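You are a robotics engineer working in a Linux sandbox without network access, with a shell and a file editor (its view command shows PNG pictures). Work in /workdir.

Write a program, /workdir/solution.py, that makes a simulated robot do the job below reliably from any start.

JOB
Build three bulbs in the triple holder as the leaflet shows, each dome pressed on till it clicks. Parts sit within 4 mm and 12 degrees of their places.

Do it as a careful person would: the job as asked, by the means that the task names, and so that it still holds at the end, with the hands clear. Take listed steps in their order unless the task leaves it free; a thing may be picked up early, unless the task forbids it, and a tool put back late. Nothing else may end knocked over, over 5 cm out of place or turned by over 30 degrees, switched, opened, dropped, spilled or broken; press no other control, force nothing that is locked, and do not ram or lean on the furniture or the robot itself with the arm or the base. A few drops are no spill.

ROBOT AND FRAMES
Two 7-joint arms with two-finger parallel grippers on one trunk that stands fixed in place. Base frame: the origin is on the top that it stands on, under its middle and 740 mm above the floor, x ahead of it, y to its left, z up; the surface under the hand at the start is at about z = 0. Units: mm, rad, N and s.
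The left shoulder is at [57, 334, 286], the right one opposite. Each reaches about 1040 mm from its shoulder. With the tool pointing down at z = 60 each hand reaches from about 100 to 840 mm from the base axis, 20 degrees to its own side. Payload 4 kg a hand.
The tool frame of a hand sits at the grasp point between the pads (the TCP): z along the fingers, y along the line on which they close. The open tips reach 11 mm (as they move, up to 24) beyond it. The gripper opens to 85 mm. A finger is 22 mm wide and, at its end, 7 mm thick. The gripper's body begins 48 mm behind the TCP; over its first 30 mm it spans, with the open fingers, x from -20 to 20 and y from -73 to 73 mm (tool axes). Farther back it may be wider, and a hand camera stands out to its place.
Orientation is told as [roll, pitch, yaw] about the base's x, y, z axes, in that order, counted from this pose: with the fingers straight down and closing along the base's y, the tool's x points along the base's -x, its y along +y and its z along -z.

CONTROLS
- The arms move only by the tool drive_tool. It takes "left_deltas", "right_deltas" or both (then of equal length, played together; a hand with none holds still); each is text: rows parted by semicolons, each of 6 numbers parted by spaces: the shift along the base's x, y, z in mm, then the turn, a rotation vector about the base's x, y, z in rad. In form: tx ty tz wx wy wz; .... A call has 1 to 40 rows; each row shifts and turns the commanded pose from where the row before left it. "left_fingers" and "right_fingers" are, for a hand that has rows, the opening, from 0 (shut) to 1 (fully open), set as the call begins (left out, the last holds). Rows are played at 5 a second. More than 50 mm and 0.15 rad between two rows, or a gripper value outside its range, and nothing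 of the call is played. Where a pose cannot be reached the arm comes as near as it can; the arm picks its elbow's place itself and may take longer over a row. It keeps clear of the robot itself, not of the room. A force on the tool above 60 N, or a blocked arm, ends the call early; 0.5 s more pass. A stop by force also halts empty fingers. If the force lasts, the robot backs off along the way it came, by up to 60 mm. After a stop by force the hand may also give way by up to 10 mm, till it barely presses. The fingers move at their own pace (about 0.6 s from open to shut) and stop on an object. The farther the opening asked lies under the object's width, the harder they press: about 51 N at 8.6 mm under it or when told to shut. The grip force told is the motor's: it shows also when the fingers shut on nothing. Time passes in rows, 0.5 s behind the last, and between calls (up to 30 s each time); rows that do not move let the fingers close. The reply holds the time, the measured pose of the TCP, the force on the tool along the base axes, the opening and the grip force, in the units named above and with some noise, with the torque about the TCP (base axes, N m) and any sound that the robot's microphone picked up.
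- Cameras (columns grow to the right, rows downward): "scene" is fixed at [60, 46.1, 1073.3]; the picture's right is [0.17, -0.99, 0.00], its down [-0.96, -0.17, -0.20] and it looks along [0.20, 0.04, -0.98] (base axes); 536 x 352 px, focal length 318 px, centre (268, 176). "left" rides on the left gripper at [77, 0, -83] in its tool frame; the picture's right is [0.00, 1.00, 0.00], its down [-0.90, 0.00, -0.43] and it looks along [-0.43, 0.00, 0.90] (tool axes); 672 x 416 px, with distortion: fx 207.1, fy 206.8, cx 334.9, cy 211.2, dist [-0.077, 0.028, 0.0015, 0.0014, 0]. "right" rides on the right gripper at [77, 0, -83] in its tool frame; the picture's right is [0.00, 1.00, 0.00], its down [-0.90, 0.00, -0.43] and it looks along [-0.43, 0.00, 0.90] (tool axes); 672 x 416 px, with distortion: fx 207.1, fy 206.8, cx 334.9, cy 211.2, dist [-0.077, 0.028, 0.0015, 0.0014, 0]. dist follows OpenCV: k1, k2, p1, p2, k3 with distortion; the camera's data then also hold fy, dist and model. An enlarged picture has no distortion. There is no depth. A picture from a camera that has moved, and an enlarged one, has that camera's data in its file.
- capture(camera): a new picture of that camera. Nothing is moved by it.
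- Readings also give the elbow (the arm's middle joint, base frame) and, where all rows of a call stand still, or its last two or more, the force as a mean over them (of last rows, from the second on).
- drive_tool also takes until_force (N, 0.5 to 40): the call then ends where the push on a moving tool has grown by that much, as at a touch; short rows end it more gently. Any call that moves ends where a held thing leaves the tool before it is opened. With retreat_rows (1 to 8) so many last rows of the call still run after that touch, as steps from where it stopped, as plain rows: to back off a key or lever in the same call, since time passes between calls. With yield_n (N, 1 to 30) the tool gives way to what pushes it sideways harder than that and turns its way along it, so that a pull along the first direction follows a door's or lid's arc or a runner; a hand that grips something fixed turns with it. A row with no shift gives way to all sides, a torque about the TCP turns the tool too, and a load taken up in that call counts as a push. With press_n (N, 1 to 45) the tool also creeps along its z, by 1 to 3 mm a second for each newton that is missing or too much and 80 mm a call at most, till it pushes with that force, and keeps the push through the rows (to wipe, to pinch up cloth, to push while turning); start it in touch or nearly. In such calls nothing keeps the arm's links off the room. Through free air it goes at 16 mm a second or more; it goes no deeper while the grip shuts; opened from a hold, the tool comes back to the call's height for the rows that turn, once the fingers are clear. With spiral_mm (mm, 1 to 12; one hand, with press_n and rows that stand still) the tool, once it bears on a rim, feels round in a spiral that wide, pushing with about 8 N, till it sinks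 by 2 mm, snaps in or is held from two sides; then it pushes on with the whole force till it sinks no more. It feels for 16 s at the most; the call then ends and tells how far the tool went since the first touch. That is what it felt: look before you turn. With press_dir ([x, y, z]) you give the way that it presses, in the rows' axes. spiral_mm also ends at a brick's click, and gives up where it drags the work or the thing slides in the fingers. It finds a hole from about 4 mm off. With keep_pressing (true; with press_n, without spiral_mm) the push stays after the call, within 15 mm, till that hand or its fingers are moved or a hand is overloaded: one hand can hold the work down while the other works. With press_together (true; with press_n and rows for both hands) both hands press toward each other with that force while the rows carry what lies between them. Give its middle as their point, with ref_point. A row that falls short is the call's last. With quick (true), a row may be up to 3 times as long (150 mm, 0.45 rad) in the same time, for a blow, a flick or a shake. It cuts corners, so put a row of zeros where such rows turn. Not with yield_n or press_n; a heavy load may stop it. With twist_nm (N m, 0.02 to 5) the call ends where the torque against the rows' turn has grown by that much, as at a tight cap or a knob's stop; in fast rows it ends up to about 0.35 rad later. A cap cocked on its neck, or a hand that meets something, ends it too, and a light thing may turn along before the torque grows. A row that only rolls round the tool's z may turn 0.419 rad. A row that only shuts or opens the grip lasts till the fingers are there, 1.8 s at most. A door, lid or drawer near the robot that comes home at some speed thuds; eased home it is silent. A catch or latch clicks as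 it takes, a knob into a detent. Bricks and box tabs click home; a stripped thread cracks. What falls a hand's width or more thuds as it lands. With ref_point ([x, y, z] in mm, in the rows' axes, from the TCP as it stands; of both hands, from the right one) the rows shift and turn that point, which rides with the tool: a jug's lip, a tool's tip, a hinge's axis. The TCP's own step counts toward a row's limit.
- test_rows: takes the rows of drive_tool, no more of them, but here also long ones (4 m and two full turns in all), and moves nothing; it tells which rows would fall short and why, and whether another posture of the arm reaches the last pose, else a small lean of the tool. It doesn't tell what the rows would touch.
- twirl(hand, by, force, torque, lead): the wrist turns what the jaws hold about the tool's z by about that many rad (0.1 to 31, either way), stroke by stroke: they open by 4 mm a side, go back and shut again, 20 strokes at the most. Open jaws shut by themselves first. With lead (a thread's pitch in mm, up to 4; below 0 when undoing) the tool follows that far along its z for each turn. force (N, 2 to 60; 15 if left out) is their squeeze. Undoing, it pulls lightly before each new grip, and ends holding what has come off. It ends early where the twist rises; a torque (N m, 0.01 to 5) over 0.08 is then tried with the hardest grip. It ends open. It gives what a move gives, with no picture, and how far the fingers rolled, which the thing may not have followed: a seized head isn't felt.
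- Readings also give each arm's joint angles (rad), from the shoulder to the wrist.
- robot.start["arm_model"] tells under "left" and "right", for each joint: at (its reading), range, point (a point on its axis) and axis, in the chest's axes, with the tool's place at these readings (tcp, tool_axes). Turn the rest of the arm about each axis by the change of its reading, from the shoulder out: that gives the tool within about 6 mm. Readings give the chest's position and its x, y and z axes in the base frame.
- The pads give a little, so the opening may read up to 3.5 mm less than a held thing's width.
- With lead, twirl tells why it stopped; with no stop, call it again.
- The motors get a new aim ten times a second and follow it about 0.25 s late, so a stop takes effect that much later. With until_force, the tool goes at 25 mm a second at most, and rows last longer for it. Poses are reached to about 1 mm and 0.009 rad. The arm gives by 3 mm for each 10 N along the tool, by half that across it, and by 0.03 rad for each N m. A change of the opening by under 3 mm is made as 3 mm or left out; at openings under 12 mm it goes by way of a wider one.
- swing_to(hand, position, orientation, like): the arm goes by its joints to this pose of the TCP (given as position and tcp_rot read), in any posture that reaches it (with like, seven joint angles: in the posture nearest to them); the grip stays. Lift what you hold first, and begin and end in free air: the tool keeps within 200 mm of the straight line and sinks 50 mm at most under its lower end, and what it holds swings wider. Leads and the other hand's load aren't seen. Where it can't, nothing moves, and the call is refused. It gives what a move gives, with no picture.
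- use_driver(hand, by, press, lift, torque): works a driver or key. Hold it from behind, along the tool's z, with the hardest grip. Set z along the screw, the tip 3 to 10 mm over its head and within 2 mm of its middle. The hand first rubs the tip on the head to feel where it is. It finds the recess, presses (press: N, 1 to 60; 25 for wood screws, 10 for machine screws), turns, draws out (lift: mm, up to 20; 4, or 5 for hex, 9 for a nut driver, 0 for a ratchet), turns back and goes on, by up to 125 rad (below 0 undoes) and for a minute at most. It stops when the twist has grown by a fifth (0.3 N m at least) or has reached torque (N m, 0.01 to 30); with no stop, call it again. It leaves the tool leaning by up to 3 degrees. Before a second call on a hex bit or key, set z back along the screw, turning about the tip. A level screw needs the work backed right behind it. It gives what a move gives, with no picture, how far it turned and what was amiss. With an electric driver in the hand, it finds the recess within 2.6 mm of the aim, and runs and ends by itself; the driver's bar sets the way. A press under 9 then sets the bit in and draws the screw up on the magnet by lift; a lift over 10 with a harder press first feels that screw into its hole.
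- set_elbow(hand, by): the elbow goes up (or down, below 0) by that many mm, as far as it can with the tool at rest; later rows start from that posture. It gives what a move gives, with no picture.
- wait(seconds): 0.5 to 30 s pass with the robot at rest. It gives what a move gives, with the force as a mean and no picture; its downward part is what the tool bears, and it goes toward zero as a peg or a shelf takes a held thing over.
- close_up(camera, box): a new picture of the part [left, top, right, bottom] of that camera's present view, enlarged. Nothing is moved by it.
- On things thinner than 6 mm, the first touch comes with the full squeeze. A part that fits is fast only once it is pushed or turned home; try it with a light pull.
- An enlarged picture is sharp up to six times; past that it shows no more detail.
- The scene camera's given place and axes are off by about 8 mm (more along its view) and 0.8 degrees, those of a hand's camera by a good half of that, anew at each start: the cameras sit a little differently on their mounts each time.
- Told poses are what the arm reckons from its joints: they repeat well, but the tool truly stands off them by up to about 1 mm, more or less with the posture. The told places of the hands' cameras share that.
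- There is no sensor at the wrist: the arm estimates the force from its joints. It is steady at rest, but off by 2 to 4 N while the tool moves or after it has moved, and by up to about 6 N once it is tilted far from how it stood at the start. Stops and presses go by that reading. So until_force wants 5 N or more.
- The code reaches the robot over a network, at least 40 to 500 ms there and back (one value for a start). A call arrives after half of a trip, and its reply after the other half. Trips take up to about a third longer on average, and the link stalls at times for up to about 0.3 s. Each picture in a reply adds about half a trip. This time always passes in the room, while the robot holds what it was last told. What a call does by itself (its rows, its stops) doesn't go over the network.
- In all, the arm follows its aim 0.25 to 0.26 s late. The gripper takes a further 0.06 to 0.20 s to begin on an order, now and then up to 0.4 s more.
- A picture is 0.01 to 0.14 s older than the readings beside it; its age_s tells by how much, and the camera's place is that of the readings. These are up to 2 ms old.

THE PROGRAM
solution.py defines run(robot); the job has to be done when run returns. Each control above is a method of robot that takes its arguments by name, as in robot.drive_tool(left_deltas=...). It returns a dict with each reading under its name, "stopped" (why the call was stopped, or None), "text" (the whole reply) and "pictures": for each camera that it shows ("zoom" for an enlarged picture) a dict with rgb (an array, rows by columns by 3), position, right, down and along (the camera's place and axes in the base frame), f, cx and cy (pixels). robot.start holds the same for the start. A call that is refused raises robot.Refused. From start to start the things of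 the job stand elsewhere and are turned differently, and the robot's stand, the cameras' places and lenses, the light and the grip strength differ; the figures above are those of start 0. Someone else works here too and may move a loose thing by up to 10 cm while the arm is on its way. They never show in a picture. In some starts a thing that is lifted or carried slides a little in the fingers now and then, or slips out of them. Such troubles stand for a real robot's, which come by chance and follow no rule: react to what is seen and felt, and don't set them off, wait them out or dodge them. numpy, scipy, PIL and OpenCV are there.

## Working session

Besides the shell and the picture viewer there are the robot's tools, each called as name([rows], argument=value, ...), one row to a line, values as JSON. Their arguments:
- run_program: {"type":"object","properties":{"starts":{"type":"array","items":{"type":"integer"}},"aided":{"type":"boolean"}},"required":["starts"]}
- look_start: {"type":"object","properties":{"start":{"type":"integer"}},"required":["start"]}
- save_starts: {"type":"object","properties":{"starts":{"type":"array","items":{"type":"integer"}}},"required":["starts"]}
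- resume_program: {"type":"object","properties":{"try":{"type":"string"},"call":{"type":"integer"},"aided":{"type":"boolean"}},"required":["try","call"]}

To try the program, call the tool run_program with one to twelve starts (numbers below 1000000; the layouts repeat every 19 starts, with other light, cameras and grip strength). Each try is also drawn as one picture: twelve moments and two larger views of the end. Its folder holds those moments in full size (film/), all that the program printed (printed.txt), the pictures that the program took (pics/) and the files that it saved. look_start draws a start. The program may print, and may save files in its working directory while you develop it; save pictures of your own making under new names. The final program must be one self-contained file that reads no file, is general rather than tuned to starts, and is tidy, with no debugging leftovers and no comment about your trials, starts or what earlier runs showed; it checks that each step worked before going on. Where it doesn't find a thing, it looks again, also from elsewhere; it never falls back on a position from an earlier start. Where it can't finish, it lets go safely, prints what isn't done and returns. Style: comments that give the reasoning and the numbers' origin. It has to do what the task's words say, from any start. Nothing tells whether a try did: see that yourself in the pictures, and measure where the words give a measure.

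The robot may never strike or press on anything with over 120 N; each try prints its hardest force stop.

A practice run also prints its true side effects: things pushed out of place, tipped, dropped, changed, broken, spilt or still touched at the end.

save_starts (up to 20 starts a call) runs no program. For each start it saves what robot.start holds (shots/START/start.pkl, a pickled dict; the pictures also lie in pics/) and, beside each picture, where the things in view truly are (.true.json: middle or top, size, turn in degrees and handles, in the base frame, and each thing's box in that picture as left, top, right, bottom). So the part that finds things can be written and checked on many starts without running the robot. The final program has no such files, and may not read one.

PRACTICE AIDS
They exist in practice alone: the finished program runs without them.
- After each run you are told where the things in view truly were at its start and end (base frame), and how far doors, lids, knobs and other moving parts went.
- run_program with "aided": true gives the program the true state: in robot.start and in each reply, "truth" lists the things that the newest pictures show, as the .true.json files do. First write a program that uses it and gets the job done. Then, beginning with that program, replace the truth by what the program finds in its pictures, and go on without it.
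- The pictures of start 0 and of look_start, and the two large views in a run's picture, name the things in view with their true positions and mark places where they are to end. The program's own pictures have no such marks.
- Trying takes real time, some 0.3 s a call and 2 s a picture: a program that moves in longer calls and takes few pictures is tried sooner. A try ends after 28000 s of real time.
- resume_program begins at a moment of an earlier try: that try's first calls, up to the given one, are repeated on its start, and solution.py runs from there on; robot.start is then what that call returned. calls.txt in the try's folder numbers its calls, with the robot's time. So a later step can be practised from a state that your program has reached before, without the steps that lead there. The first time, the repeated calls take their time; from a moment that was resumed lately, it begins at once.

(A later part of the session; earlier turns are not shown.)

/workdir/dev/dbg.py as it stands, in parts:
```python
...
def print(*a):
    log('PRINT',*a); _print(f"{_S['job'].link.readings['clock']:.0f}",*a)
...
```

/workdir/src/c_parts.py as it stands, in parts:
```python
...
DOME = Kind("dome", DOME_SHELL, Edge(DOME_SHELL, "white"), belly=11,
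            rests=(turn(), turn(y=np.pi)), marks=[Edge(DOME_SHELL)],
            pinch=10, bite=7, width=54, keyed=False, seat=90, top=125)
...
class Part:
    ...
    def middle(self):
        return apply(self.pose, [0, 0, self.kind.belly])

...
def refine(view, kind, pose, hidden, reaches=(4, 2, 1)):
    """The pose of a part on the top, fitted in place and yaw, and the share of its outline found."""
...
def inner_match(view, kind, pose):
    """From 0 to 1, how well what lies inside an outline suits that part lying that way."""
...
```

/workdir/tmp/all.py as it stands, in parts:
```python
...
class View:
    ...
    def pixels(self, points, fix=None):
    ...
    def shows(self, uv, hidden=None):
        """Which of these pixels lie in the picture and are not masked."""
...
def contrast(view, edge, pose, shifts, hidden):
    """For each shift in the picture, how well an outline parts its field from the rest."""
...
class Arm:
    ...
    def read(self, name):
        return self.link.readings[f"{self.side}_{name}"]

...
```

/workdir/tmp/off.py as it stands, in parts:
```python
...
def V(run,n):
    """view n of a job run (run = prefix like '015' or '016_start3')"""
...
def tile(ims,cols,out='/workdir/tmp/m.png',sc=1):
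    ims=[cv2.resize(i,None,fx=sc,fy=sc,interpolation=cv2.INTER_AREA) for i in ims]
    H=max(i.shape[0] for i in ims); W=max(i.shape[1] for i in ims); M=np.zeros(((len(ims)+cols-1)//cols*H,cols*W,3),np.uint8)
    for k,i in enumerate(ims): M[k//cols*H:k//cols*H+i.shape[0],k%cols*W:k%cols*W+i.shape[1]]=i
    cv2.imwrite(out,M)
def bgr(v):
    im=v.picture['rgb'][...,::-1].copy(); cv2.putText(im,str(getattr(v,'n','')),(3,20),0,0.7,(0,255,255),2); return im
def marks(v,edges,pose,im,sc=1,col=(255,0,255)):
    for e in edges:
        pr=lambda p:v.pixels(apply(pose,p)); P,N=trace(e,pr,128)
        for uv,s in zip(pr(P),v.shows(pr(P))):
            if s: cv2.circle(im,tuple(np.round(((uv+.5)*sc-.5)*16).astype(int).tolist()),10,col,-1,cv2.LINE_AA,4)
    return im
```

```bash
cd /workdir; cat src/e_arm.py
```

```text
# ---------------------------------------------------------------------------------------------
# The arms
# ---------------------------------------------------------------------------------------------

UPPER_ARM, FOREARM, WRIST_TO_TCP = 420.8, 314.4, 309.5
HOME_HEIGHT = 410.0  # the fingers pass over the leaflet
ROUTE_HEIGHTS = (0, 90, 130, 170, 210, 260, 320, 380, 430)
NEAR, WIDE = 3.0, 12.0  # the room to leave when going straight up or down, and when travelling
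HOVER = 40.0  # the last stretch to a part: from here the fingertips clear its top


def rows_text(poses):
    return ";".join(" ".join(f"{value:.5f}" for value in np.r_[b[:3, 3] - a[:3, 3], turn_between(a, b)])
                    for a, b in zip(poses, poses[1:]))


class Link:
    """The robot, its two arms and their latest readings."""

    def __init__(self, robot, room):
        self.robot, self.readings = robot, robot.start
        self.sounds = []
        self.arms = [Arm(side, self, room) for side in SHOULDERS]

    def other(self, arm):
        return next(other for other in self.arms if other is not arm)

    def call(self, control, **arguments):
        """Use a control that moves something, and keep its readings."""
        try:
            self.readings = getattr(self.robot, control)(**arguments)
        except self.robot.Refused as refusal:
            raise Trouble(f"{control} was refused: {refusal}") from refusal
        if self.readings.get("heard"):
            self.sounds.append(str(self.readings["heard"]))
        return self.readings

    def robot_pieces(self, viewer):
        """Convex pieces that hold as much of the robot as the viewer's camera may see."""
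        ball = lathe((40, -45), (60, 0), (40, 45))[::4]
        pieces = [solid_points(solid) for solid in BASES + MAST[:2]]
        for arm in self.arms:
            joints = [arm.shoulder, np.array(self.readings[arm.side + "_elbow"])]
            if arm is not viewer:
                joints.append(apply(arm.pose, [0, 0, -WRIST_TO_TCP]))
                pieces.append(apply(arm.pose, hand_points(arm.gap)))
            pieces += [loft(a + ball, b + ball, 8) for a, b in zip(joints, joints[1:])]
        return pieces


class Arm:
    """One arm with its hand and camera. It keeps its elbow up, over the line to its wrist."""

    def __init__(self, side, link, room):
        self.side, self.link, self.room = side, link, room
        self.shoulder = SHOULDERS[side]
        self.outward = 1 if side == "left" else -1
        self.lens = link.readings["pictures"][side]
        self.cast = colour_cast(self.lens)
        self.fix = np.zeros(6)   # the camera's shift and turn on its mount
        self.holder = None       # the holder's pose by this arm's own reckoning
        self.held = None         # the part in the hand, posed in the tool frame
        self.parked = False

    def read(self, name):
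        return self.link.readings[f"{self.side}_{name}"]

    @property
    def pose(self):
        pose = shift(*self.read("position"))
        pose[:3, :3] = Rotation.from_euler("xyz", self.read("tcp_rot")).as_matrix() @ np.diag([-1, 1, -1])
        return pose

    @property
    def gap(self):
        return float(np.clip(self.read("finger_gap"), 0, FULL_GAP))

    @property
    def load(self):
        return None if self.held is None else self.held.points

    # -- kinematics --

    def joints(self, pose):
        """The joint angles for a pose with the elbow up, or None where that is out of reach."""
        wrist = apply(pose, [0, 0, -WRIST_TO_TCP]) - self.shoulder
        span, level = np.linalg.norm(wrist), np.hypot(wrist[0], wrist[1])
        # The elbow's stop keeps the wrist 244 mm from the shoulder; stretched out it is 735.
        if not 250 < span < 722 or level < 170:
            return None
        azimuth = bearing(wrist)
        lift = np.arctan2(level, wrist[2]) - np.arccos(
            (span ** 2 + UPPER_ARM ** 2 - FOREARM ** 2) / (2 * UPPER_ARM * span))
        elbow = np.arccos((span ** 2 - UPPER_ARM ** 2 - FOREARM ** 2) / (2 * UPPER_ARM * FOREARM))
        hand = (turn(z=azimuth) @ turn(y=lift + elbow)).T @ pose @ turn(z=np.pi)
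        bend = np.arccos(np.clip(hand[2, 2], -1, 1))
        if bend > 1.95:
            return None
        sign = self.outward
        return np.array([-sign * azimuth, lift, 0, elbow, sign * bearing(hand[:2, 2]), bend,
                         sign * np.arctan2(hand[2, 1], -hand[2, 0])])

    def coordinates(self, pose):
        """The wrist's bearing, the camera's heading counted from it, and the tool's tilt."""
        axis = np.cross([0, 0, -1], pose[:3, 2])
        tilt = axis * np.arctan2(np.linalg.norm(axis), -pose[2, 2]) / max(np.linalg.norm(axis), 1e-9)
        azimuth = bearing(apply(pose, [0, 0, -WRIST_TO_TCP]) - self.shoulder)
        return azimuth, wrap(bearing((turn(*tilt).T @ pose)[:2, 0]) - azimuth), tilt

    def twist(self, pose):
        """How far the last joint is from its middle; its stop is at 3.05."""
        return abs(self.coordinates(pose)[1])

    def can_reach(self, pose):
        # The robot keeps a hand about 150 mm from the other arm's base.
        return (self.joints(pose) is not None and self.twist(pose) < 2.65
                and apart(pose[:3, 3], self.link.other(self).shoulder) > 150)

    def serves(self, point):
        """Whether the hand can work at a point with its fingers straight down."""
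        return self.can_reach(tool_pose(point + [0, 0, 20], bearing(point - self.shoulder)))

    def leg(self, start, end, count, arc=False):
        """Poses from start to end, straight or round the shoulder, never through the last
        joint's stop."""
        (azimuth0, twist0, tilt0), (azimuth1, twist1, tilt1) = map(self.coordinates, (start, end))
        a, b = start[:3, 3] - self.shoulder, end[:3, 3] - self.shoulder
        sweep = wrap(bearing(b) - bearing(a)) if arc else 0.0
        b = apply(turn(z=-sweep), b)
        poses = []
        for t in np.linspace(0, 1, count + 1):
            point = self.shoulder + apply(turn(z=sweep * t), a + (b - a) * t)
            heading = azimuth0 + twist0 + (wrap(azimuth1 - azimuth0) + twist1 - twist0) * t
            poses.append(shift(*point) @ turn(*(tilt0 + (tilt1 - tilt0) * t)) @ turn(z=heading) @ DOWN)
        return poses

    def row_count(self, start, end, arc=False, step=35.0):
        """Rows for a leg, inside the limits of 50 mm and 0.15 rad a row."""
        poses = self.leg(start, end, 6, arc)
        return max(int(np.ceil(6 * max(np.linalg.norm(b[:3, 3] - a[:3, 3]) / step,
                                       np.linalg.norm(turn_between(a, b)) / 0.125)))
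                   for a, b in zip(poses, poses[1:])) or 1

    # -- planning --

    def clearance(self, poses, gap=None, load=None, without=None):
        """How near the hand, with its load, comes to anything in these poses."""
        points = hand_points(self.gap if gap is None else gap)
        if load is not None:
            points = np.vstack([points, load])
        other, others = self.link.other(self), []
        if other.parked:
            x, y, z = other.pose[:3, 3]
            others = [Solid(x, y, 0, 0, 0, 90, z + 360, z - 25)]
        return self.room.clearance(np.vstack([apply(pose, points) for pose in poses]), without, others)

    def room_at(self, pose, gap, load=None, without=None):
        """The room that the hand has on the last stretch to a pose; below zero out of reach."""
        stretch = [pose @ shift(z=-back) for back in np.linspace(0, HOVER, 4)]
        if not (self.can_reach(stretch[0]) and self.can_reach(stretch[-1])):
            return -1.0
        return self.clearance(stretch, gap, load, without)

    def routes(self, start, end, gap=None, load=None):
        """Free ways between two poses, the lowest first: back along the tool, across, and in.
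        A route is a list of legs (start, end, arc)."""
        def backed(pose, height):
            return pose @ shift(z=-max(height - pose[2, 3], 0) / max(-pose[2, 2], 0.7))

        def free(a, b, arc, room):
            poses = self.leg(a, b, 2 * self.row_count(a, b, arc), arc)
            return (all(self.can_reach(pose) for pose in poses[2::2])
                    and self.clearance(poses, gap, load) >= room)

        def crossings(a, b, detour):
            if not detour:
                return [[(a, b, False)], [(a, b, True)]]
            # The hand can turn and lean in the open, ahead of its own base.
            hub = self.rest_pose(-25 * DEG, 340)
            c, d = (shift(*hub[:2, 3] - pose[:2, 3]) @ pose for pose in (a, b))
            return [[(a, c, False), (c, b, False)], [(a, d, False), (d, b, False)],
                    [(a, c, False), (c, d, False), (d, b, False)]]

        # A pose that is hemmed in may be left, as long as the hand comes no nearer to anything.
        least = min(NEAR, self.clearance([start], gap, load) - 0.5)
        lowest = min(start[2, 3], end[2, 3])
        for room, detour in ((WIDE, False), (WIDE, True), (least, False), (least, True)):
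            for height in ROUTE_HEIGHTS:
                if 0 < height <= lowest or (height < 170 and room < WIDE):
                    continue
                a, b = backed(start, height), backed(end, height)
                if not (free(start, a, False, least) and free(b, end, False, NEAR)):
                    break
                for across in crossings(a, b, detour):
                    if all(free(*leg, room) for leg in across):
                        legs = [(start, a, False)] + across + [(b, end, False)]
                        yield [leg for leg in legs if not np.allclose(leg[0], leg[1], atol=1e-4)]

    def test(self, legs):
        """Whether the robot finds all of these legs in reach, without meeting itself."""
        poses = [self.pose]
        for a, b, arc in legs:
            poses += self.leg(a, b, int(np.ceil(self.row_count(a, b, arc) / 5)), arc)[1:]
        try:
            reply = self.link.robot.test_rows(**{self.side + "_deltas": rows_text(poses[:41])})
        except self.link.robot.Refused:
            return False
        return "every row is in reach" in reply["text"]

    # -- moving --

    def drive(self, poses, gap=None, **options):
        """Play poses as rows; a stop is a trouble unless a touch was asked for."""
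        if gap is not None:
            options[self.side + "_fingers"] = float(np.clip(gap / FULL_GAP, 0, 1))
        self.parked = False
        for first in range(0, len(poses) - 1, 40):
            reply = self.link.call("drive_tool", **options,
                                   **{self.side + "_deltas": rows_text(poses[first:first + 41])})
            if "left the tool" in (reply["stopped"] or ""):
                self.held = None
                raise Trouble("the part slipped from the fingers")
            if reply["stopped"]:
                if "until_force" in options or "press_n" in options:
                    break
                raise Trouble(f"the {self.side} arm was stopped: {reply['stopped']}")
        return reply

    def move(self, end, arc=False, step=35.0, within=4.0, gap=None):
        """Go to a pose by one leg. Rows count from the measured pose, so that a rest left by
        friction or by a press is made up in the next round."""
        for _ in range(4):
            start = self.pose
            self.drive(self.leg(start, end, self.row_count(start, end, arc, step), arc), gap)
            miss = np.linalg.norm(self.pose[:3, 3] - end[:3, 3])
            askew = np.linalg.norm(turn_between(self.pose, end))
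            if miss < within and askew < within / 100 + 0.003:
                return
        if miss > 4 or askew > 0.04:
            raise Trouble(f"the {self.side} arm fell {miss:.0f} mm short")

    def feel(self, end, force, step=3.0):
        """Go slowly toward a pose till the push grows by `force`; tell whether it did."""
        start = self.pose
        reply = self.drive(self.leg(start, end, self.row_count(start, end, step=step)), until_force=force)
        return bool(reply["stopped"])

    def sink(self, end):
        """Come down on a pose in three stages. The joints stick by up to a millimetre; each stage
        makes up for what the last one left, without turning them back."""
        height = self.pose[2, 3] - end[2, 3]
        for rest in (min(height / 2, 8), min(height / 4, 4), 0):
            start, stop = self.pose, shift(z=rest) @ end
            self.drive(self.leg(start, stop, self.row_count(start, stop, step=8)))

    def back_off(self, distance):
        self.move(self.pose @ shift(z=-distance), step=10)

    def raise_elbow(self):
        """The arm lets its elbow drift down sideways, toward the walls; bring it back up."""
        joints = self.joints(self.pose)
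        if joints is not None:
            sag = self.shoulder[2] + UPPER_ARM * np.cos(joints[1]) - self.read("elbow")[2]
            if sag > 18:
                self.link.call("set_elbow", hand=self.side, by=float(sag))

    def follow(self, legs):
        for start, end, arc in legs:
            stops = self.leg(start, end, -(-self.row_count(start, end, arc) // 14), arc)
            for stop in stops[1:]:
                self.move(stop, arc)
                if self.pose[2, 3] > 100:
                    self.raise_elbow()

    def route_to(self, end, then=()):
        """A free route from here that the robot can play, along with the legs after it."""
        for legs in itertools.islice(self.routes(self.pose, end, load=self.load), 4):
            if not legs + list(then) or self.test(legs + list(then)):
                return legs
        return None

    def go(self, end):
        legs = self.route_to(end)
        if legs is None:
            raise Trouble(f"no free way for the {self.side} arm")
        self.follow(legs)

    def set_gap(self, gap):
        self.drive([self.pose] * 4, gap)

    def rest_pose(self, outward=-10 * DEG, radius=400.0):
        """A pose high over the bench, turned to the arm's own side by `outward`."""
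        azimuth = self.outward * outward
        x, y, _ = self.shoulder + apply(turn(z=azimuth), [radius, 0, 0])
        return tool_pose([x, y, HOME_HEIGHT], azimuth)

    def square_up(self):
        """High up and away from the walls, swing into the posture with the elbow up."""
        home = self.rest_pose()
        angles = Rotation.from_matrix(home[:3, :3] @ np.diag([-1, 1, -1])).as_euler("xyz")
        self.link.call("swing_to", hand=self.side, position=home[:3, 3].tolist(),
                       orientation=angles.tolist(), like=self.joints(home).tolist())

    def park(self):
        """Stand aside, as far out as the walls allow."""
        if self.parked:
            return
        # With the upper arm upright, the first and the third joint can wind up against each other.
        if abs(self.read("joint angles")[2]) > 1.6 and self.held is None:
            self.go(self.rest_pose())
            self.square_up()
        for outward in np.arange(60, -16, -15) * DEG:
            pose = self.rest_pose(outward, 310)
            if self.clearance([pose], load=self.load) > 25:
                self.go(pose)
                self.parked = True
                return

    # -- looking --

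    def capture(self):
        return View(self.link.robot.capture(camera=self.side)["pictures"][self.side], self)

    def close_up(self, points):
        """An enlarged picture that holds these points."""
        x, y, z = (apply(np.linalg.inv(self.pose), points) - CAMERA).T
        # The camera is turned 25.5 degrees toward the fingers.
        depth, down = np.maximum(0.9026 * z - 0.4305 * x, 1), -0.9026 * x - 0.4305 * z
        flat = np.c_[y / depth, down / depth].clip(-2, 2)
        r2 = (flat ** 2).sum(1, keepdims=True)
        k1, k2 = self.lens["dist"][:2]
        uv = flat * (1 + k1 * r2 + k2 * r2 ** 2) * self.lens["f"] + [self.lens["cx"], self.lens["cy"]]
        size = np.array(self.lens["rgb"].shape[1::-1])
        # Past six times a picture shows no more; the margin allows for the camera's errors.
        half = size / 2 * np.clip(((np.ptp(uv, axis=0) + 24) / size).max(), 1 / 6, 1)
        middle = np.clip((uv.min(0) + uv.max(0)) / 2, half, size - half)
        box = [int(value) for value in np.r_[middle - half, middle + half]]
        return View(self.link.robot.close_up(camera=self.side, box=box)["pictures"]["zoom"], self)

    def view_poses(self, point, height):
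        """Poses from which the camera sees a point, each with a cost: the best look straight
        down from about `height` above it."""
        here = self.pose
        headings = np.arange(12) * 30 * DEG
        for heading, slant, rise in itertools.product(headings, (0, 0.2, 0.45, 0.7), (0, 70, 150, 250)):
            above = height + rise
            eye = point + apply(turn(z=heading), [slant * above, 0, above])
            pose = tool_pose(eye, heading) @ shift(*-CAMERA)
            if self.can_reach(pose):
                swing = abs(self.coordinates(pose)[1] - self.coordinates(here)[1])
                yield (4 * slant + rise / 150 + 0.12 * swing + 0.1 * self.twist(pose) ** 2
                       + apart(pose[:3, 3], self.shoulder) / 1500), pose

    def sees(self, pose, point, without=None):
        """Whether the hand is free in this pose and nothing stands in the camera's way."""
        sight = loft(np.atleast_2d(point), np.atleast_2d(apply(pose, CAMERA)), 30)[5:]
        return (self.clearance([pose], load=self.load) > WIDE
                and (self.room.leaflet is None or distance_to(self.room.solids(without), sight) > 12))
```

```bash
cd /workdir; cat src/f_job.py
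```

```text
# ---------------------------------------------------------------------------------------------
# The job
# ---------------------------------------------------------------------------------------------

# Places to look down on: the first set covers the bench, the second sees behind what hid
# something from the first.
STATIONS = (((430, -480), (200, -560), (430, -180), (190, -130), (190, 130), (430, 130), (330, 430)),
            ((560, -350), (320, -600), (320, -330), (100, -200), (320, -20), (100, 200), (320, 280),
             (560, 300), (200, 520)))
FAR, CLOSE = 420.0, 215.0  # camera heights; at the lower the fingers still clear a housing
SPARE = 13.0               # how much wider than a part the fingers open to take it
ASIDE = 55.0               # with a held part this far beside its seat, the camera sees both
TRIES = 14                 # troubles to put up with for each kind of part


def heading_of(pose):
    """The bearing of the camera's side of the hand."""
    return bearing(np.cross([0, 0, 1], pose[:3, 1]))


def is_good(view, kind, pose):
    """Whether a picture shows this part in this pose."""
    outline = contrast(view, kind.edge, pose, np.zeros((1, 2)), view.robot)[0]
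    return outline * inner_match(view, kind, pose) > 0.3


class Job:
    def __init__(self, robot):
        self.room = Room()
        self.link = Link(robot, self.room)
        self.arms = self.link.arms
        self.filled = [0, 0, 0]  # how many parts each socket has
        self.views = [View(arm.lens, arm) for arm in self.arms]
        self.searches = 0

    def open_sockets(self, kind):
        return [socket for socket, count in enumerate(self.filled) if count == KINDS.index(kind)]

    def wanted(self, kind):
        return sum(count <= KINDS.index(kind) for count in self.filled)

    def socket_pose(self, socket, arm=None):
        return (arm or self.room).holder @ shift(x=(socket - 1) * PITCH)

    def nearest_arms(self, point):
        return sorted(self.arms, key=lambda arm: (not arm.serves(point), apart(point, arm.shoulder)))

    # -- looking --

    def face(self, point, height, arms=None, without=None, penalty=lambda pose: 0):
        """Bring a camera over a point, `height` over the top, and tell whose it is."""
        arms = arms or self.nearest_arms(point)
        options = [(cost + penalty(pose) + 0.5 * rank + 0.3 * arm.parked, arm, pose) for rank, arm in enumerate(arms)
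                   for cost, pose in arm.view_poses(point, height - point[2])]
        free = (option for option in sorted(options, key=lambda option: option[0])
                if option[1].sees(option[2], point, without))
        for _, arm, pose in itertools.islice(free, 12):
            self.link.other(arm).park()
            legs = arm.route_to(pose)
            if legs is not None:
                arm.follow(legs)
                return arm
        raise Trouble("no camera can be brought over the place")

    def look_around(self, stations, height):
        views = []
        for x, y in stations:
            try:
                arm = self.face(np.array([x, y, 0.0]), height, [self.arms[y <= 0]])
            except Trouble:
                continue
            views.append(arm.capture())
            self.room.add_floor(views[-1])
        return views

    def get_ready(self):
        """Raise both hands over the leaflet, bring them in from the walls and square the arms up."""
        for view in self.views:
            self.room.add_floor(view)
        for arm in sorted(self.arms, key=lambda arm: arm.outward * arm.pose[1, 3]):
            for point in (np.r_[arm.pose[:2, 3], HOME_HEIGHT], arm.rest_pose()[:3, 3]):
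                way = point - arm.pose[:3, 3]
                steps = np.linspace(0, 1, int(np.linalg.norm(way) / 35) + 2)
                arm.drive([shift(*way * step) for step in steps])
        for arm in self.arms:
            arm.square_up()

    def survey(self):
        """Find the leaflet and the boards, calibrate the cameras, and then find the parts."""
        for stations in STATIONS:
            self.views += self.look_around(stations, FAR)
            if self.room.find_leaflet() and self.room.find_boards(self.views):
                break
        else:
            raise Trouble("the leaflet or the holder was not found")
        for arm in self.arms:
            self.calibrate(arm)
        self.room.green[:] = False
        for view in self.views:
            self.room.add_floor(view)
        self.room.find_leaflet()
        self.room.find_boards(self.views)
        self.room.holder = self.arms[0].holder
        self.room.note_parts(self.views)
        if any(len(self.room.parts_of(kind)) < 3 for kind in KINDS):
            self.search(*KINDS)

    def calibrate(self, arm):
        """Fit the camera's errors and the holder's pose together, to pictures from several sides."""
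        holder = self.room.holder
        board, sockets = holder_edges()
        views = []
        for along, height in ((PITCH, CLOSE), (0, 330), (-PITCH, CLOSE), (0, CLOSE)) * 2:
            self.face(apply(holder, [along, 0, HOLDER[2]]), height, [arm], 1 + round(along / PITCH),
                      lambda pose: sum(np.cos(heading_of(pose) - heading_of(view.tool)) for view in views) / 2)
            views.append(arm.close_up(apply(holder, board.points)))
            if len(views) < 4:
                continue
            # The camera is off by some 5 mm and half a degree.
            x, share = fit(views, [board] + sum(sockets, []),
                           lambda x: (shift(x[6], x[7]) @ holder @ turn(z=x[8]), x[:6]), np.zeros(9),
                           [5, 5, 5, 0.008, 0.008, 0.008, 8, 8, 0.05], (12, 8, 5, 3, 2, 1, 0.7))
            if share > 0.5:
                arm.fix, arm.holder = x[:6], shift(x[6], x[7]) @ holder @ turn(z=x[8])
                return
        raise Trouble("the holder's outline does not show clearly")

    def search(self, *kinds):
        """Look over the bench again, from other places and lower each time."""
        self.searches += 1
        for station in STATIONS[self.searches % 2]:
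            self.room.note_parts(self.look_around([station], max(FAR - 60 * self.searches, CLOSE)))
            if all(len(self.room.parts_of(kind)) >= self.wanted(kind) for kind in kinds):
                return

    def inspect(self, part):
        """Look at a part closely from above; the part as it is found there."""
        arm = self.face(part.middle, CLOSE, without=part)
        view = arm.close_up(part.middle + ring(52, 0))
        self.room.parts.remove(part)
        self.room.note_parts([view])
        near = [other for other in self.room.parts_of(part.kind) if apart(other.middle, part.middle) < 30]
        if not near:
            self.room.note_parts([arm.capture()])
            raise Trouble(f"a {part.kind.name} is not where it was")
        found = min(near, key=lambda other: apart(other.middle, part.middle))
        found.failures = part.failures
        if found.kind is HOUSING and found.upright:
            pose = turn_to_pocket(view, found.pose)
            if pose is not None:
                found.pose, found.oriented = pose, True
        return found

    # -- planning --

    def next_pair(self, kind):
        """A part and its socket, paired so that one hand can do both wherever that is possible."""
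        def cost(part, socket):
            seat = apply(self.socket_pose(socket), [0, 0, 70])
            direct = any(arm.serves(part.middle) and arm.serves(seat) for arm in self.arms)
            return (not direct) + (apart(part.middle, seat) / 1000) ** 2

        sockets = self.open_sockets(kind)
        if len(self.room.parts_of(kind)) < len(sockets):
            self.search(kind)
        parts = self.room.parts_of(kind)[:len(sockets)]
        if not parts:
            raise Trouble(f"no {kind.name} was found")
        pairs = min((list(zip(parts, order)) for order in itertools.permutations(sockets)),
                    key=lambda pairs: sum(cost(*pair) for pair in pairs))
        return min(pairs, key=lambda pair: (pair[0].failures, cost(*pair)))

    def picks(self, part, leans):
        """The ways to take a part, the best first: (arm, heading, lean, part in the tool frame)."""
        options = []
        for arm, heading, lean in itertools.product(self.arms, part.headings(), leans):
            pose = part.grasp(heading, lean)
            room = arm.room_at(pose, part.width() + SPARE, without=part)
            if room > NEAR:
                # Room counts for the fingers' sides: their tips are near the top anyway.
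                room = arm.clearance([shift(z=12) @ pose], part.width() + SPARE, without=part)
                cost = (0.1 * arm.twist(pose) ** 2 + apart(pose[:3, 3], arm.shoulder) / 500
                        - min(room, 15) / 10 + abs(lean))
                options.append((cost, arm, heading, lean, Part(part.kind, np.linalg.inv(pose) @ part.pose)))
        return [option[1:] for option in sorted(options, key=lambda option: option[0])]

    def seatings(self, arm, held, socket):
        """The ways to put a held part into a socket, the best first: the tool's pose with the part
        in its seat, and a pose beside that from which the camera sees both."""
        kind, options = held.kind, []
        rim = self.room.socket_solids()[socket].top
        for yaw in np.arange(0, 360, 180 if kind.keyed else 30) * DEG:
            seat = self.socket_pose(socket, arm) @ shift(z=kind.seat) @ turn(z=yaw) @ np.linalg.inv(held.pose)
            if arm.room_at(seat, kind.width + SPARE, without=socket) < NEAR:
                continue
            for rise in (14, 42, 70):
                above = shift(z=rim + rise - kind.seat) @ seat
                beside = above @ shift(x=-ASIDE)
                if arm.can_reach(beside) and arm.clearance(
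                        arm.leg(beside, above, 3), kind.width, held.points) > WIDE:
                    options.append((0.1 * arm.twist(seat) ** 2 + rise / 60, seat, above, beside))
                    break
        return [option[1:] for option in sorted(options, key=lambda option: option[0])]

    def spots(self):
        """Bare places on the top to set a part down on, the roomiest and most central first."""
        solids, options = self.room.solids(), []
        for x, y in itertools.product(range(120, 640, 30), range(-420, 440, 30)):
            point = np.array([x, y, 0.0])
            room = min(distance_to(solids, point[None] + [0, 0, 5]), self.room.inset(point))
            if room > 42 and self.room.is_bare(point, 30):
                served = sum(arm.serves(point) for arm in self.arms)
                options.append((apart(point, (350, 0)) / 300 - min(room, 90) / 40 - 2 * served, point))
        spots = []
        for _, point in sorted(options, key=lambda option: option[0]):
            if all(apart(point, other) > 60 for other in spots):
                spots.append(point)
        return spots[:12]

    def landings(self, arm, held, rest, spots):
        """The tool's poses that set a held part down on one of the spots, turned by `rest`."""
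        body = apply(rest, held.kind.body)
        centred = shift(*-np.r_[apply(rest, [0, 0, held.kind.belly])[:2], body[:, 2].min()]) @ rest
        for spot in spots:
            poses = [shift(*spot) @ turn(z=yaw) @ centred @ np.linalg.inv(held.pose)
                     for yaw in np.arange(0, 360, 30) * DEG]
            for pose in sorted(poses, key=arm.twist):
                if arm.room_at(pose, held.kind.width + SPARE + 6, held.points) > NEAR:
                    yield pose

    def plans(self, part, socket):
        """What to do with a part, the best first: (arm, heading, lean, socket). Without a socket
        it is stood on a free spot, from where it can be taken squarely."""
        if part.upright and part.oriented:
            picks = self.picks(part, [0.0])
            for target in sorted(self.open_sockets(part.kind), key=lambda other: other != socket):
                for arm, heading, lean, held in picks:
                    if self.seatings(arm, held, target):
                        yield arm, heading, lean, target
        spots = self.spots()
        for arm, heading, lean, held in self.picks(part, np.arange(-60, 61, 7.5) * DEG):
            if next(self.landings(arm, held, turn(), spots), None) is not None:
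                yield arm, heading, lean, None

    # -- handling --

    def fetch(self, part, socket):
        """Take a part by the first plan that the robot can play; tell the arm and the socket."""
        for arm, heading, lean, target in itertools.islice(self.plans(part, socket), 30):
            self.link.other(arm).park()
            grasp = part.grasp(heading, lean)
            hover = grasp @ shift(z=-HOVER)
            if abs(arm.gap - part.width() - SPARE) > 2:
                arm.set_gap(part.width() + SPARE)
            legs = arm.route_to(hover, then=[(hover, grasp, False)])
            if legs is not None:
                arm.follow(legs)
                self.take(arm, part, heading, lean)
                return arm, target
        raise Trouble(f"no way to take a {part.kind.name}")

    def take(self, arm, part, heading, lean):
        """With the hand just over a part: look once more, go down, shut and lift."""
        view = arm.close_up(part.points)
        pose, share = refine(view, part.kind, part.pose, view.robot)
        if share < 0.4 or apart(pose[:3, 3], part.pose[:3, 3]) > 4 or not is_good(view, part.kind, pose):
            raise Trouble(f"a {part.kind.name} has moved")
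        heading += turn_between(part.pose, pose)[2]
        part.pose = pose
        grasp = part.grasp(heading, lean)
        if arm.feel(grasp, 12, step=5):
            raise Trouble(f"the fingers met something beside a {part.kind.name}")
        if np.linalg.norm(arm.pose[:3, 3] - grasp[:3, 3]) > 1.5:
            arm.move(grasp, within=1.2)
        arm.set_gap(0)
        # The pads give by up to 3.5 mm.
        if not -4.5 < arm.gap - part.width() < 2:
            arm.set_gap(part.width() + SPARE)
            raise Trouble(f"the fingers did not get a {part.kind.name}")
        self.room.parts.remove(part)
        held = np.linalg.inv(arm.pose) @ part.pose
        # The pads have pushed it to their middle.
        arm.held = Part(part.kind, shift(y=-apply(held, [0, 0, part.kind.pinch])[1]) @ held)
        arm.held.failures = part.failures
        arm.back_off(HOVER)

    def set_down(self, arm):
        """Stand the held part on a free spot."""
        held = arm.held
        for pose in itertools.islice(self.landings(arm, held, turn(), self.spots()), 20):
            hover = pose @ shift(z=-HOVER)
            legs = arm.route_to(hover, then=[(hover, pose, False)])
            if legs is not None:
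                break
        else:
            raise Trouble(f"no place to set a {held.kind.name} down")
        arm.follow(legs)
        arm.move(shift(z=12) @ pose, step=10, within=1)
        arm.feel(shift(z=-4) @ pose, 6, step=1.5)
        arm.set_gap(arm.gap + SPARE)
        arm.held, held.pose = None, pose @ held.pose
        self.room.parts.append(held)
        arm.back_off(HOVER)

    def find_seat(self, view, arm, socket, hidden):
        """Where a socket's axis is: by the socket itself, or by the rim of the housing in it."""
        pose = self.socket_pose(socket, arm)
        if self.filled[socket]:
            edges, base = [HOUSING.edge], shift(z=HOUSING.seat)
        else:
            edges, base = holder_edges()[1][1], shift()
        x, share = fit([view], edges, lambda x: (shift(*x) @ pose @ base, None), [0, 0], [2, 2],
                       (3, 1.5, 0.8), lambda _: hidden)
        if share < 0.4:
            raise Trouble("the seat does not show")
        return shift(*x) @ pose

    def insert(self, arm, socket):
        """Carry the held part to a socket, measure both, lower it into its seat and let go."""
        held, kind = arm.held, arm.held.kind
        for seat, above, beside in self.seatings(arm, held, socket):
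            legs = arm.route_to(beside, then=[(beside, above, False), (above, seat, False)])
            if legs is not None:
                break
        else:
            raise Trouble("no way to the socket")
        arm.follow(legs)
        rim = self.room.socket_solids()[socket].top
        around = apply(self.socket_pose(socket), ring(32, rim - 10))
        for _ in range(3):
            yaw = bearing((seat @ held.pose)[:2, 0])
            view = arm.close_up(np.vstack([around, apply(arm.pose, held.points)]))
            pose, share = measure_held(view, held)
            if share < 0.3:
                raise Trouble(f"the {kind.name} does not show in the hand")
            held.pose = pose
            axis = self.find_seat(view, arm, socket, view.robot | view.cover([apply(view.tool, held.points)], 3))
            seat = shift(*axis[:2, 3], kind.seat) @ turn(z=yaw) @ np.linalg.inv(held.pose)
            above = shift(z=above[2, 3] - seat[2, 3]) @ seat
            arm.move(above)
            if self.lower(arm, seat, rim):
                break
            arm.move(shift(z=above[2, 3] - arm.pose[2, 3]) @ arm.pose, step=10)
            arm.move(beside)
        else:
            raise Trouble(f"the {kind.name} does not go in")
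        # Between a housing's walls the fingers have room to open only a little.
        arm.set_gap(kind.width + {DRIVER: 3.5, PLATE: 8}.get(kind, SPARE))
        arm.held = None
        self.room.built[socket] = kind.top
        arm.move(shift(z=max(above[2, 3] - arm.pose[2, 3], 35)) @ arm.pose, step=8)
        if kind is DOME:
            self.press(arm, axis, heading_of(seat))
        self.filled[socket] += 1
        arm.move(shift(z=arm.pose[2, 3] - beside[2, 3]) @ beside)
        self.check(arm.close_up(around), kind, axis)

    def lower(self, arm, seat, rim):
        """Lower the held part from over the rim; tell whether it came down as far as it should."""
        kind = arm.held.kind
        arm.sink(shift(z=rim + 2.5 - kind.seat) @ seat)
        if kind is DRIVER:
            return not arm.feel(seat, 7) or arm.pose[2, 3] < seat[2, 3] + 3
        # A socket's chamfer pushes a housing sideways, with 7 N for each mm that it is off.
        arm.feel(shift(z=-6) @ seat, 18 if kind is HOUSING else 7, step=2)
        return arm.pose[2, 3] < seat[2, 3] + {HOUSING: 4, PLATE: 2, DOME: 4}[kind]

    def press(self, arm, axis, heading):
        """Press a dome on with the shut fingers, harder each time, till it clicks."""
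        crown = tool_pose(apply(axis, [0, 0, DOME.top + tip_reach(0)]), heading)
        arm.set_gap(0)
        arm.sink(shift(z=4) @ crown)
        arm.feel(shift(z=-10) @ crown, 6, step=1.5)
        for force in (20, 30, 38, 45):
            if any("snap" in sound for sound in self.link.sounds):
                break
            arm.drive([arm.pose] * 7, press_n=force)
        clicked = any("snap" in sound for sound in self.link.sounds)
        self.link.sounds.clear()
        arm.back_off(25)
        if not clicked:
            raise Trouble("a dome did not click")

    def check(self, view, kind, axis):
        pass

    # -- the whole --

    def recover(self):
        """After a trouble: put down what is held, and look at where the trouble was."""
        for arm in self.arms:
            if arm.parked:
                continue
            place = np.r_[arm.pose[:2, 3], 0]
            if arm.pose[2, 3] < 150:
                arm.back_off(HOVER)
            if arm.held:
                self.set_down(arm)
            arm = self.face(place, 300)
            self.room.note_parts([arm.capture()])
            return

    def install(self, kind):
        """Put a part of this kind into every socket."""
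        troubles = 0
        while self.open_sockets(kind):
            part = None
            try:
                part, socket = self.next_pair(kind)
                part.failures += 1
                part = self.inspect(part)
                arm, socket = self.fetch(part, socket)
                if socket is None:
                    self.set_down(arm)
                else:
                    self.insert(arm, socket)
            except Trouble as trouble:
                troubles += 1
                if troubles > TRIES:
                    raise
                print(f"Trying again: {trouble}.")
                self.recover()


def run(robot):
    job = Job(robot)
    try:
        job.get_ready()
        job.survey()
        for kind in KINDS:
            job.install(kind)
        print("All three bulbs are built.")
    except Trouble as trouble:
        print(f"Stopped: {trouble}.")
    for arm in job.arms:
        try:
            arm.park()
        except Trouble as trouble:
            print(f"The {arm.side} hand stays where it is: {trouble}.")
```

```bash
cd /workdir; cat tmp/off.py tmp/show.py tmp/lg.sh tmp/ed.py tmp/shape.py; ls runs; du -sh runs; df -h /workdir | tail -1
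```

```text
import glob,pickle,json,types,time,sys,os
src=''.join(open(f).read() for f in sorted(glob.glob('/workdir/src/[a-z]_*.py')))
exec(compile(src,'/workdir/tmp/all.py','exec')); open('/workdir/tmp/all.py','w').write(src)
np.set_printoptions(precision=2,suppress=True,linewidth=170)
EXTRA={0:[('lamp driver',185,-191,170)],1:[('diode plate',131,-651,0)],5:[('lamp driver',111,-398,-18)],8:[('lamp driver',86,-419,-176)],15:[('lamp driver',122,-441,7),('housing board',205,159,-63)],17:[('diode plate',126,-470,0)]}
def truth(s):
    s%=19; th={}
    for c in('scene','left','right'):
        for t in json.load(open(f'/workdir/shots/{s}/pics/000_{c}.true.json'))['things']: th[(t['name'],*t['centre'][:2])]=t['yaw']
    return [(*k,v) for k,v in th.items()]+EXTRA.get(s,[])
NAME={'housing':'bulb housing','driver':'lamp driver','diode plate':'diode plate','dome':'bulb dome'}
def rundir(s): return glob.glob(f'/workdir/runs/01[234]_start{s}')[0]
def load(f,room=None,fix=None):
    d=pickle.load(open(f,'rb'))
    rd=dict(d['readings']); rd['pictures']={'left':d['picture'],'right':d['picture']}
    link=Link(types.SimpleNamespace(start=rd),room or Room()); arm=[a for a in link.arms if a.side==d['side']][0]
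    arm.cast=d['cast']; arm.fix=d['fix'] if fix is None else fix
    v=View(d['picture'],arm); v.d=d; return v
def overlay(v,sets,sc=1,col=(255,0,255),im=None):
    if im is None: im=cv2.resize(v.picture['rgb'],None,fx=sc,fy=sc,interpolation=cv2.INTER_CUBIC)[...,::-1].copy()
    for P in sets:
        P=P[v.depth(P)>5]
        if len(P)<3: continue
        uv=v.pixels(P); uv=uv[hull_of(uv)]
        cv2.polylines(im,[np.round(((uv+.5)*sc-.5)*16).astype(np.int32)],True,col,1,cv2.LINE_AA,4)
    return im
def survey(s):
    room=Room(); R=rundir(s)
    V=[load(f,room) for f in sorted(glob.glob(R+'/start_*.pkl'))+sorted(glob.glob(R+'/sv*.pkl'))]
    for v in V: room.add_floor(v)
    return room,V
KN={k.name:k for k in KINDS}
def V(run,n):
    """view n of a job run (run = prefix like '015' or '016_start3')"""
    R=glob.glob(f'/workdir/runs/{run}*')[0] if '_' not in run else f'/workdir/runs/{run}'
    d=pickle.load(open(f'{R}/v{n:03d}.pkl','rb')); d['picture']['rgb']=cv2.imdecode(d['picture'].pop('png'),1)[...,::-1].copy()
    room=Room(); r=d['room']; room.outline=r['outline']; room.leaflet=r['leaflet'] and Solid(*r['leaflet']); room.boards=[Solid(*b) for b in r['boards']]
    room.holder=r['holder']; room.built=r['built']; room.parts=[Part(KN[k],p) for k,p in r['parts']]
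    rd=dict(d['readings']); rd['pictures']={'left':d['picture'],'right':d['picture']}
    link=Link(types.SimpleNamespace(start=rd),room); arm=[a for a in link.arms if a.side==d['side']][0]
    arm.cast=d['cast']; arm.fix=d['fix']; arm.holder=d['holder']
    if d['held']: arm.held=Part(KN[d['held'][0]],d['held'][1])
    v=View(d['picture'],arm); v.d=d; v.room=room; v.n=n; return v
def tile(ims,cols,out='/workdir/tmp/m.png',sc=1):
    ims=[cv2.resize(i,None,fx=sc,fy=sc,interpolation=cv2.INTER_AREA) for i in ims]
    H=max(i.shape[0] for i in ims); W=max(i.shape[1] for i in ims); M=np.zeros(((len(ims)+cols-1)//cols*H,cols*W,3),np.uint8)
    for k,i in enumerate(ims): M[k//cols*H:k//cols*H+i.shape[0],k%cols*W:k%cols*W+i.shape[1]]=i
    cv2.imwrite(out,M)
def bgr(v):
    im=v.picture['rgb'][...,::-1].copy(); cv2.putText(im,str(getattr(v,'n','')),(3,20),0,0.7,(0,255,255),2); return im
def marks(v,edges,pose,im,sc=1,col=(255,0,255)):
    for e in edges:
        pr=lambda p:v.pixels(apply(pose,p)); P,N=trace(e,pr,128)
        for uv,s in zip(pr(P),v.shows(pr(P))):
            if s: cv2.circle(im,tuple(np.round(((uv+.5)*sc-.5)*16).astype(int).tolist()),10,col,-1,cv2.LINE_AA,4)
    return im
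exec(open('/workdir/tmp/off.py').read())
run=sys.argv[1]; ns=[int(a) for a in sys.argv[2:]]
cols=1 if len(ns)==1 else 2 if len(ns)<=4 else 3 if len(ns)<=9 else 4
tile([bgr(V(run,n)) for n in ns],cols,sc=min(1,1600/672/cols))
#!/bin/bash
# lg.sh RUN from to [width]: log between sim times
awk -v a=$2 -v b=$3 '{t=$1+0; if ($1 ~ /^[0-9]+\.[0-9]$/) cur=t} cur>=a && cur<=b' /workdir/runs/$1*/log.txt | sed -E 's/stopped in row ([0-9]+) \([a-z]+ hand\): the force on the tool changed.*told/TOUCH\1/; s/z\[0.0, 0.0, 1.0\]//g; s/  cpu0\.[0-9]//' | cut -c1-${4:-170}
import sys
def edit(path,*pairs):
    p='/workdir/src/'+path; s=open(p).read()
    for a,b in zip(pairs[::2],pairs[1::2]):
        if s.count(a)!=1: print('!! no unique match',s.count(a),path,repr(a[:70])); continue
        s=s.replace(a,b)
    open(p,'w').write(s)
def replace_def(path,name,new):
    """replace a def (function or method) by name, up to the next line at the same or lower indent"""
    p='/workdir/src/'+path; L=open(p).read().split('\n')
    i=[k for k,l in enumerate(L) if l.strip().startswith(f'def {name}(')]
    assert len(i)==1,(name,i); i=i[0]; ind=len(L[i])-len(L[i].lstrip()); j=i+1
    while j<len(L) and (not L[j].strip() or len(L[j])-len(L[j].lstrip())>ind): j+=1
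    while not L[j-1].strip(): j-=1
    L[i:j]=new.strip('\n').split('\n') if new.strip() else []
    open(p,'w').write('\n'.join(L))
from scipy.optimize import least_squares
def fit_shape(items,make,s0,free=(1,1,0,0),reaches=(1.5,1,.7,.5),zprior=0.5):
    """items: (view,pose,hidden); make(s)->edges; per-item x,y,z,yaw"""
    s=np.array(s0,float); X=np.zeros((len(items),4))
    def P(k,x): v,pose,_=items[k]; return shift(*x[:3])@pose@turn(z=x[3])
    for reach in reaches:
        obs=[]
        for k,(v,pose,hid) in enumerate(items):
            pr=lambda p:v.pixels(apply(P(k,X[k]),p))
            for j,e in enumerate(make(s)):
                pts,N=trace(e,pr,96); uv=pr(pts); ok=v.shows(uv,hid)
                if ok.sum()<3: continue
                uv,N=uv[ok],N[ok]; sc=v.scale(apply(pose,pts.mean(0))); o,f=find_steps(v,e,uv,N,max(1.5,reach*sc))
                obs.append((k,j,(uv+o[:,None]*N)[f],sc))
        def res(z):
            E=make(z[:len(s)]); Y=z[len(s):].reshape(-1,4); r=[]
            for k,j,uv,sc in obs: r.append(depth_inside(items[k][0].pixels(apply(P(k,Y[k]),E[j].points)),uv)/sc)
            return np.r_[np.concatenate(r),Y[:,2]/zprior*.3,Y[:,3]*(0.01 if free[3] else 100),(z[:len(s)]-s0)*.05]
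        o=least_squares(res,np.r_[s,X.ravel()],loss='cauchy',f_scale=max(.15,reach/4),max_nfev=12); s=o.x[:len(s)]; X=o.x[len(s):].reshape(-1,4)
    print('shape',s,'mad',np.median(np.abs(o.fun)).round(3)); return s,X
002_start1
003_start0
004_start0
005_start0
006_start0
007_start0
008_start0
009_start0
010_start0
011_start0
012_start15
012_start9
013_start0
013_start1
013_start2
013_start3
013_start4
013_start5
013_start6
013_start7
013_start8
014_start10
014_start11
014_start12
014_start13
014_start14
014_start16
014_start17
014_start18
015_start0
016_start0
017_start0
017_start3
017_start6
935M	runs
/dev/vda        252G  2.4G   79G   3% /
```

```bash
cd /workdir; cat runs/017_start0/printed.txt | head -40; echo; cat runs/017_start3/printed.txt | head -30; echo; cat runs/017_start6/printed.txt | head; cat > tmp/t1.py <<'E'
exec(open('/workdir/tmp/off.py').read())
v=V('017_start0',62)
ims=[]
for p in v.room.parts:
    if p.kind is DOME and v.shows(v.pixels(p.middle[None]))[0]:
        pose,share=refine(v,DOME,p.pose,v.robot)
        print(p.pose[:3,3],pose[:3,3],share,contrast(v,DOME.edge,pose,np.zeros((1,2)),v.robot),inner_match(v,DOME,pose))
        im=marks(v,[DOME.edge],pose,bgr(v)); ims=[im,cv2.cvtColor((v.white*255).astype(np.uint8),cv2.COLOR_GRAY2BGR),cv2.cvtColor((v.robot*255).astype(np.uint8),cv2.COLOR_GRAY2BGR)]
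tile(ims,2)
E
python tmp/t1.py
```

```text
494 Trying again: a dome has moved.
501 Trying again: a dome has moved.
508 Trying again: a dome has moved.
515 Trying again: a dome has moved.
522 Trying again: a dome has moved.
529 Trying again: a dome has moved.
536 Trying again: a dome has moved.
542 Trying again: a dome has moved.
550 Trying again: a dome has moved.
557 Trying again: a dome has moved.
564 Trying again: a dome has moved.
570 Trying again: a dome has moved.
577 Trying again: a dome has moved.
584 Trying again: a dome has moved.
623 All three bulbs are built.
filled [4, 4, 4] views 107 calls 332 cpu 27 wall 697

222 Trying again: a housing is not where it was.
367 Trying again: a driver is not where it was.
655 Trying again: a dome has moved.
826 Trying again: a dome has moved.
842 Trying again: a dome has moved.
861 Trying again: a dome has moved.
878 Trying again: a dome has moved.
937 All three bulbs are built.
filled [4, 4, 4] views 90 calls 381 cpu 30 wall 969

558 All three bulbs are built.
filled [4, 4, 4] views 65 calls 291 cpu 20 wall 606
[438.86 334.26   0.  ] [438.55 333.69   0.  ] 1.0 [0.88] 0.29868746
```

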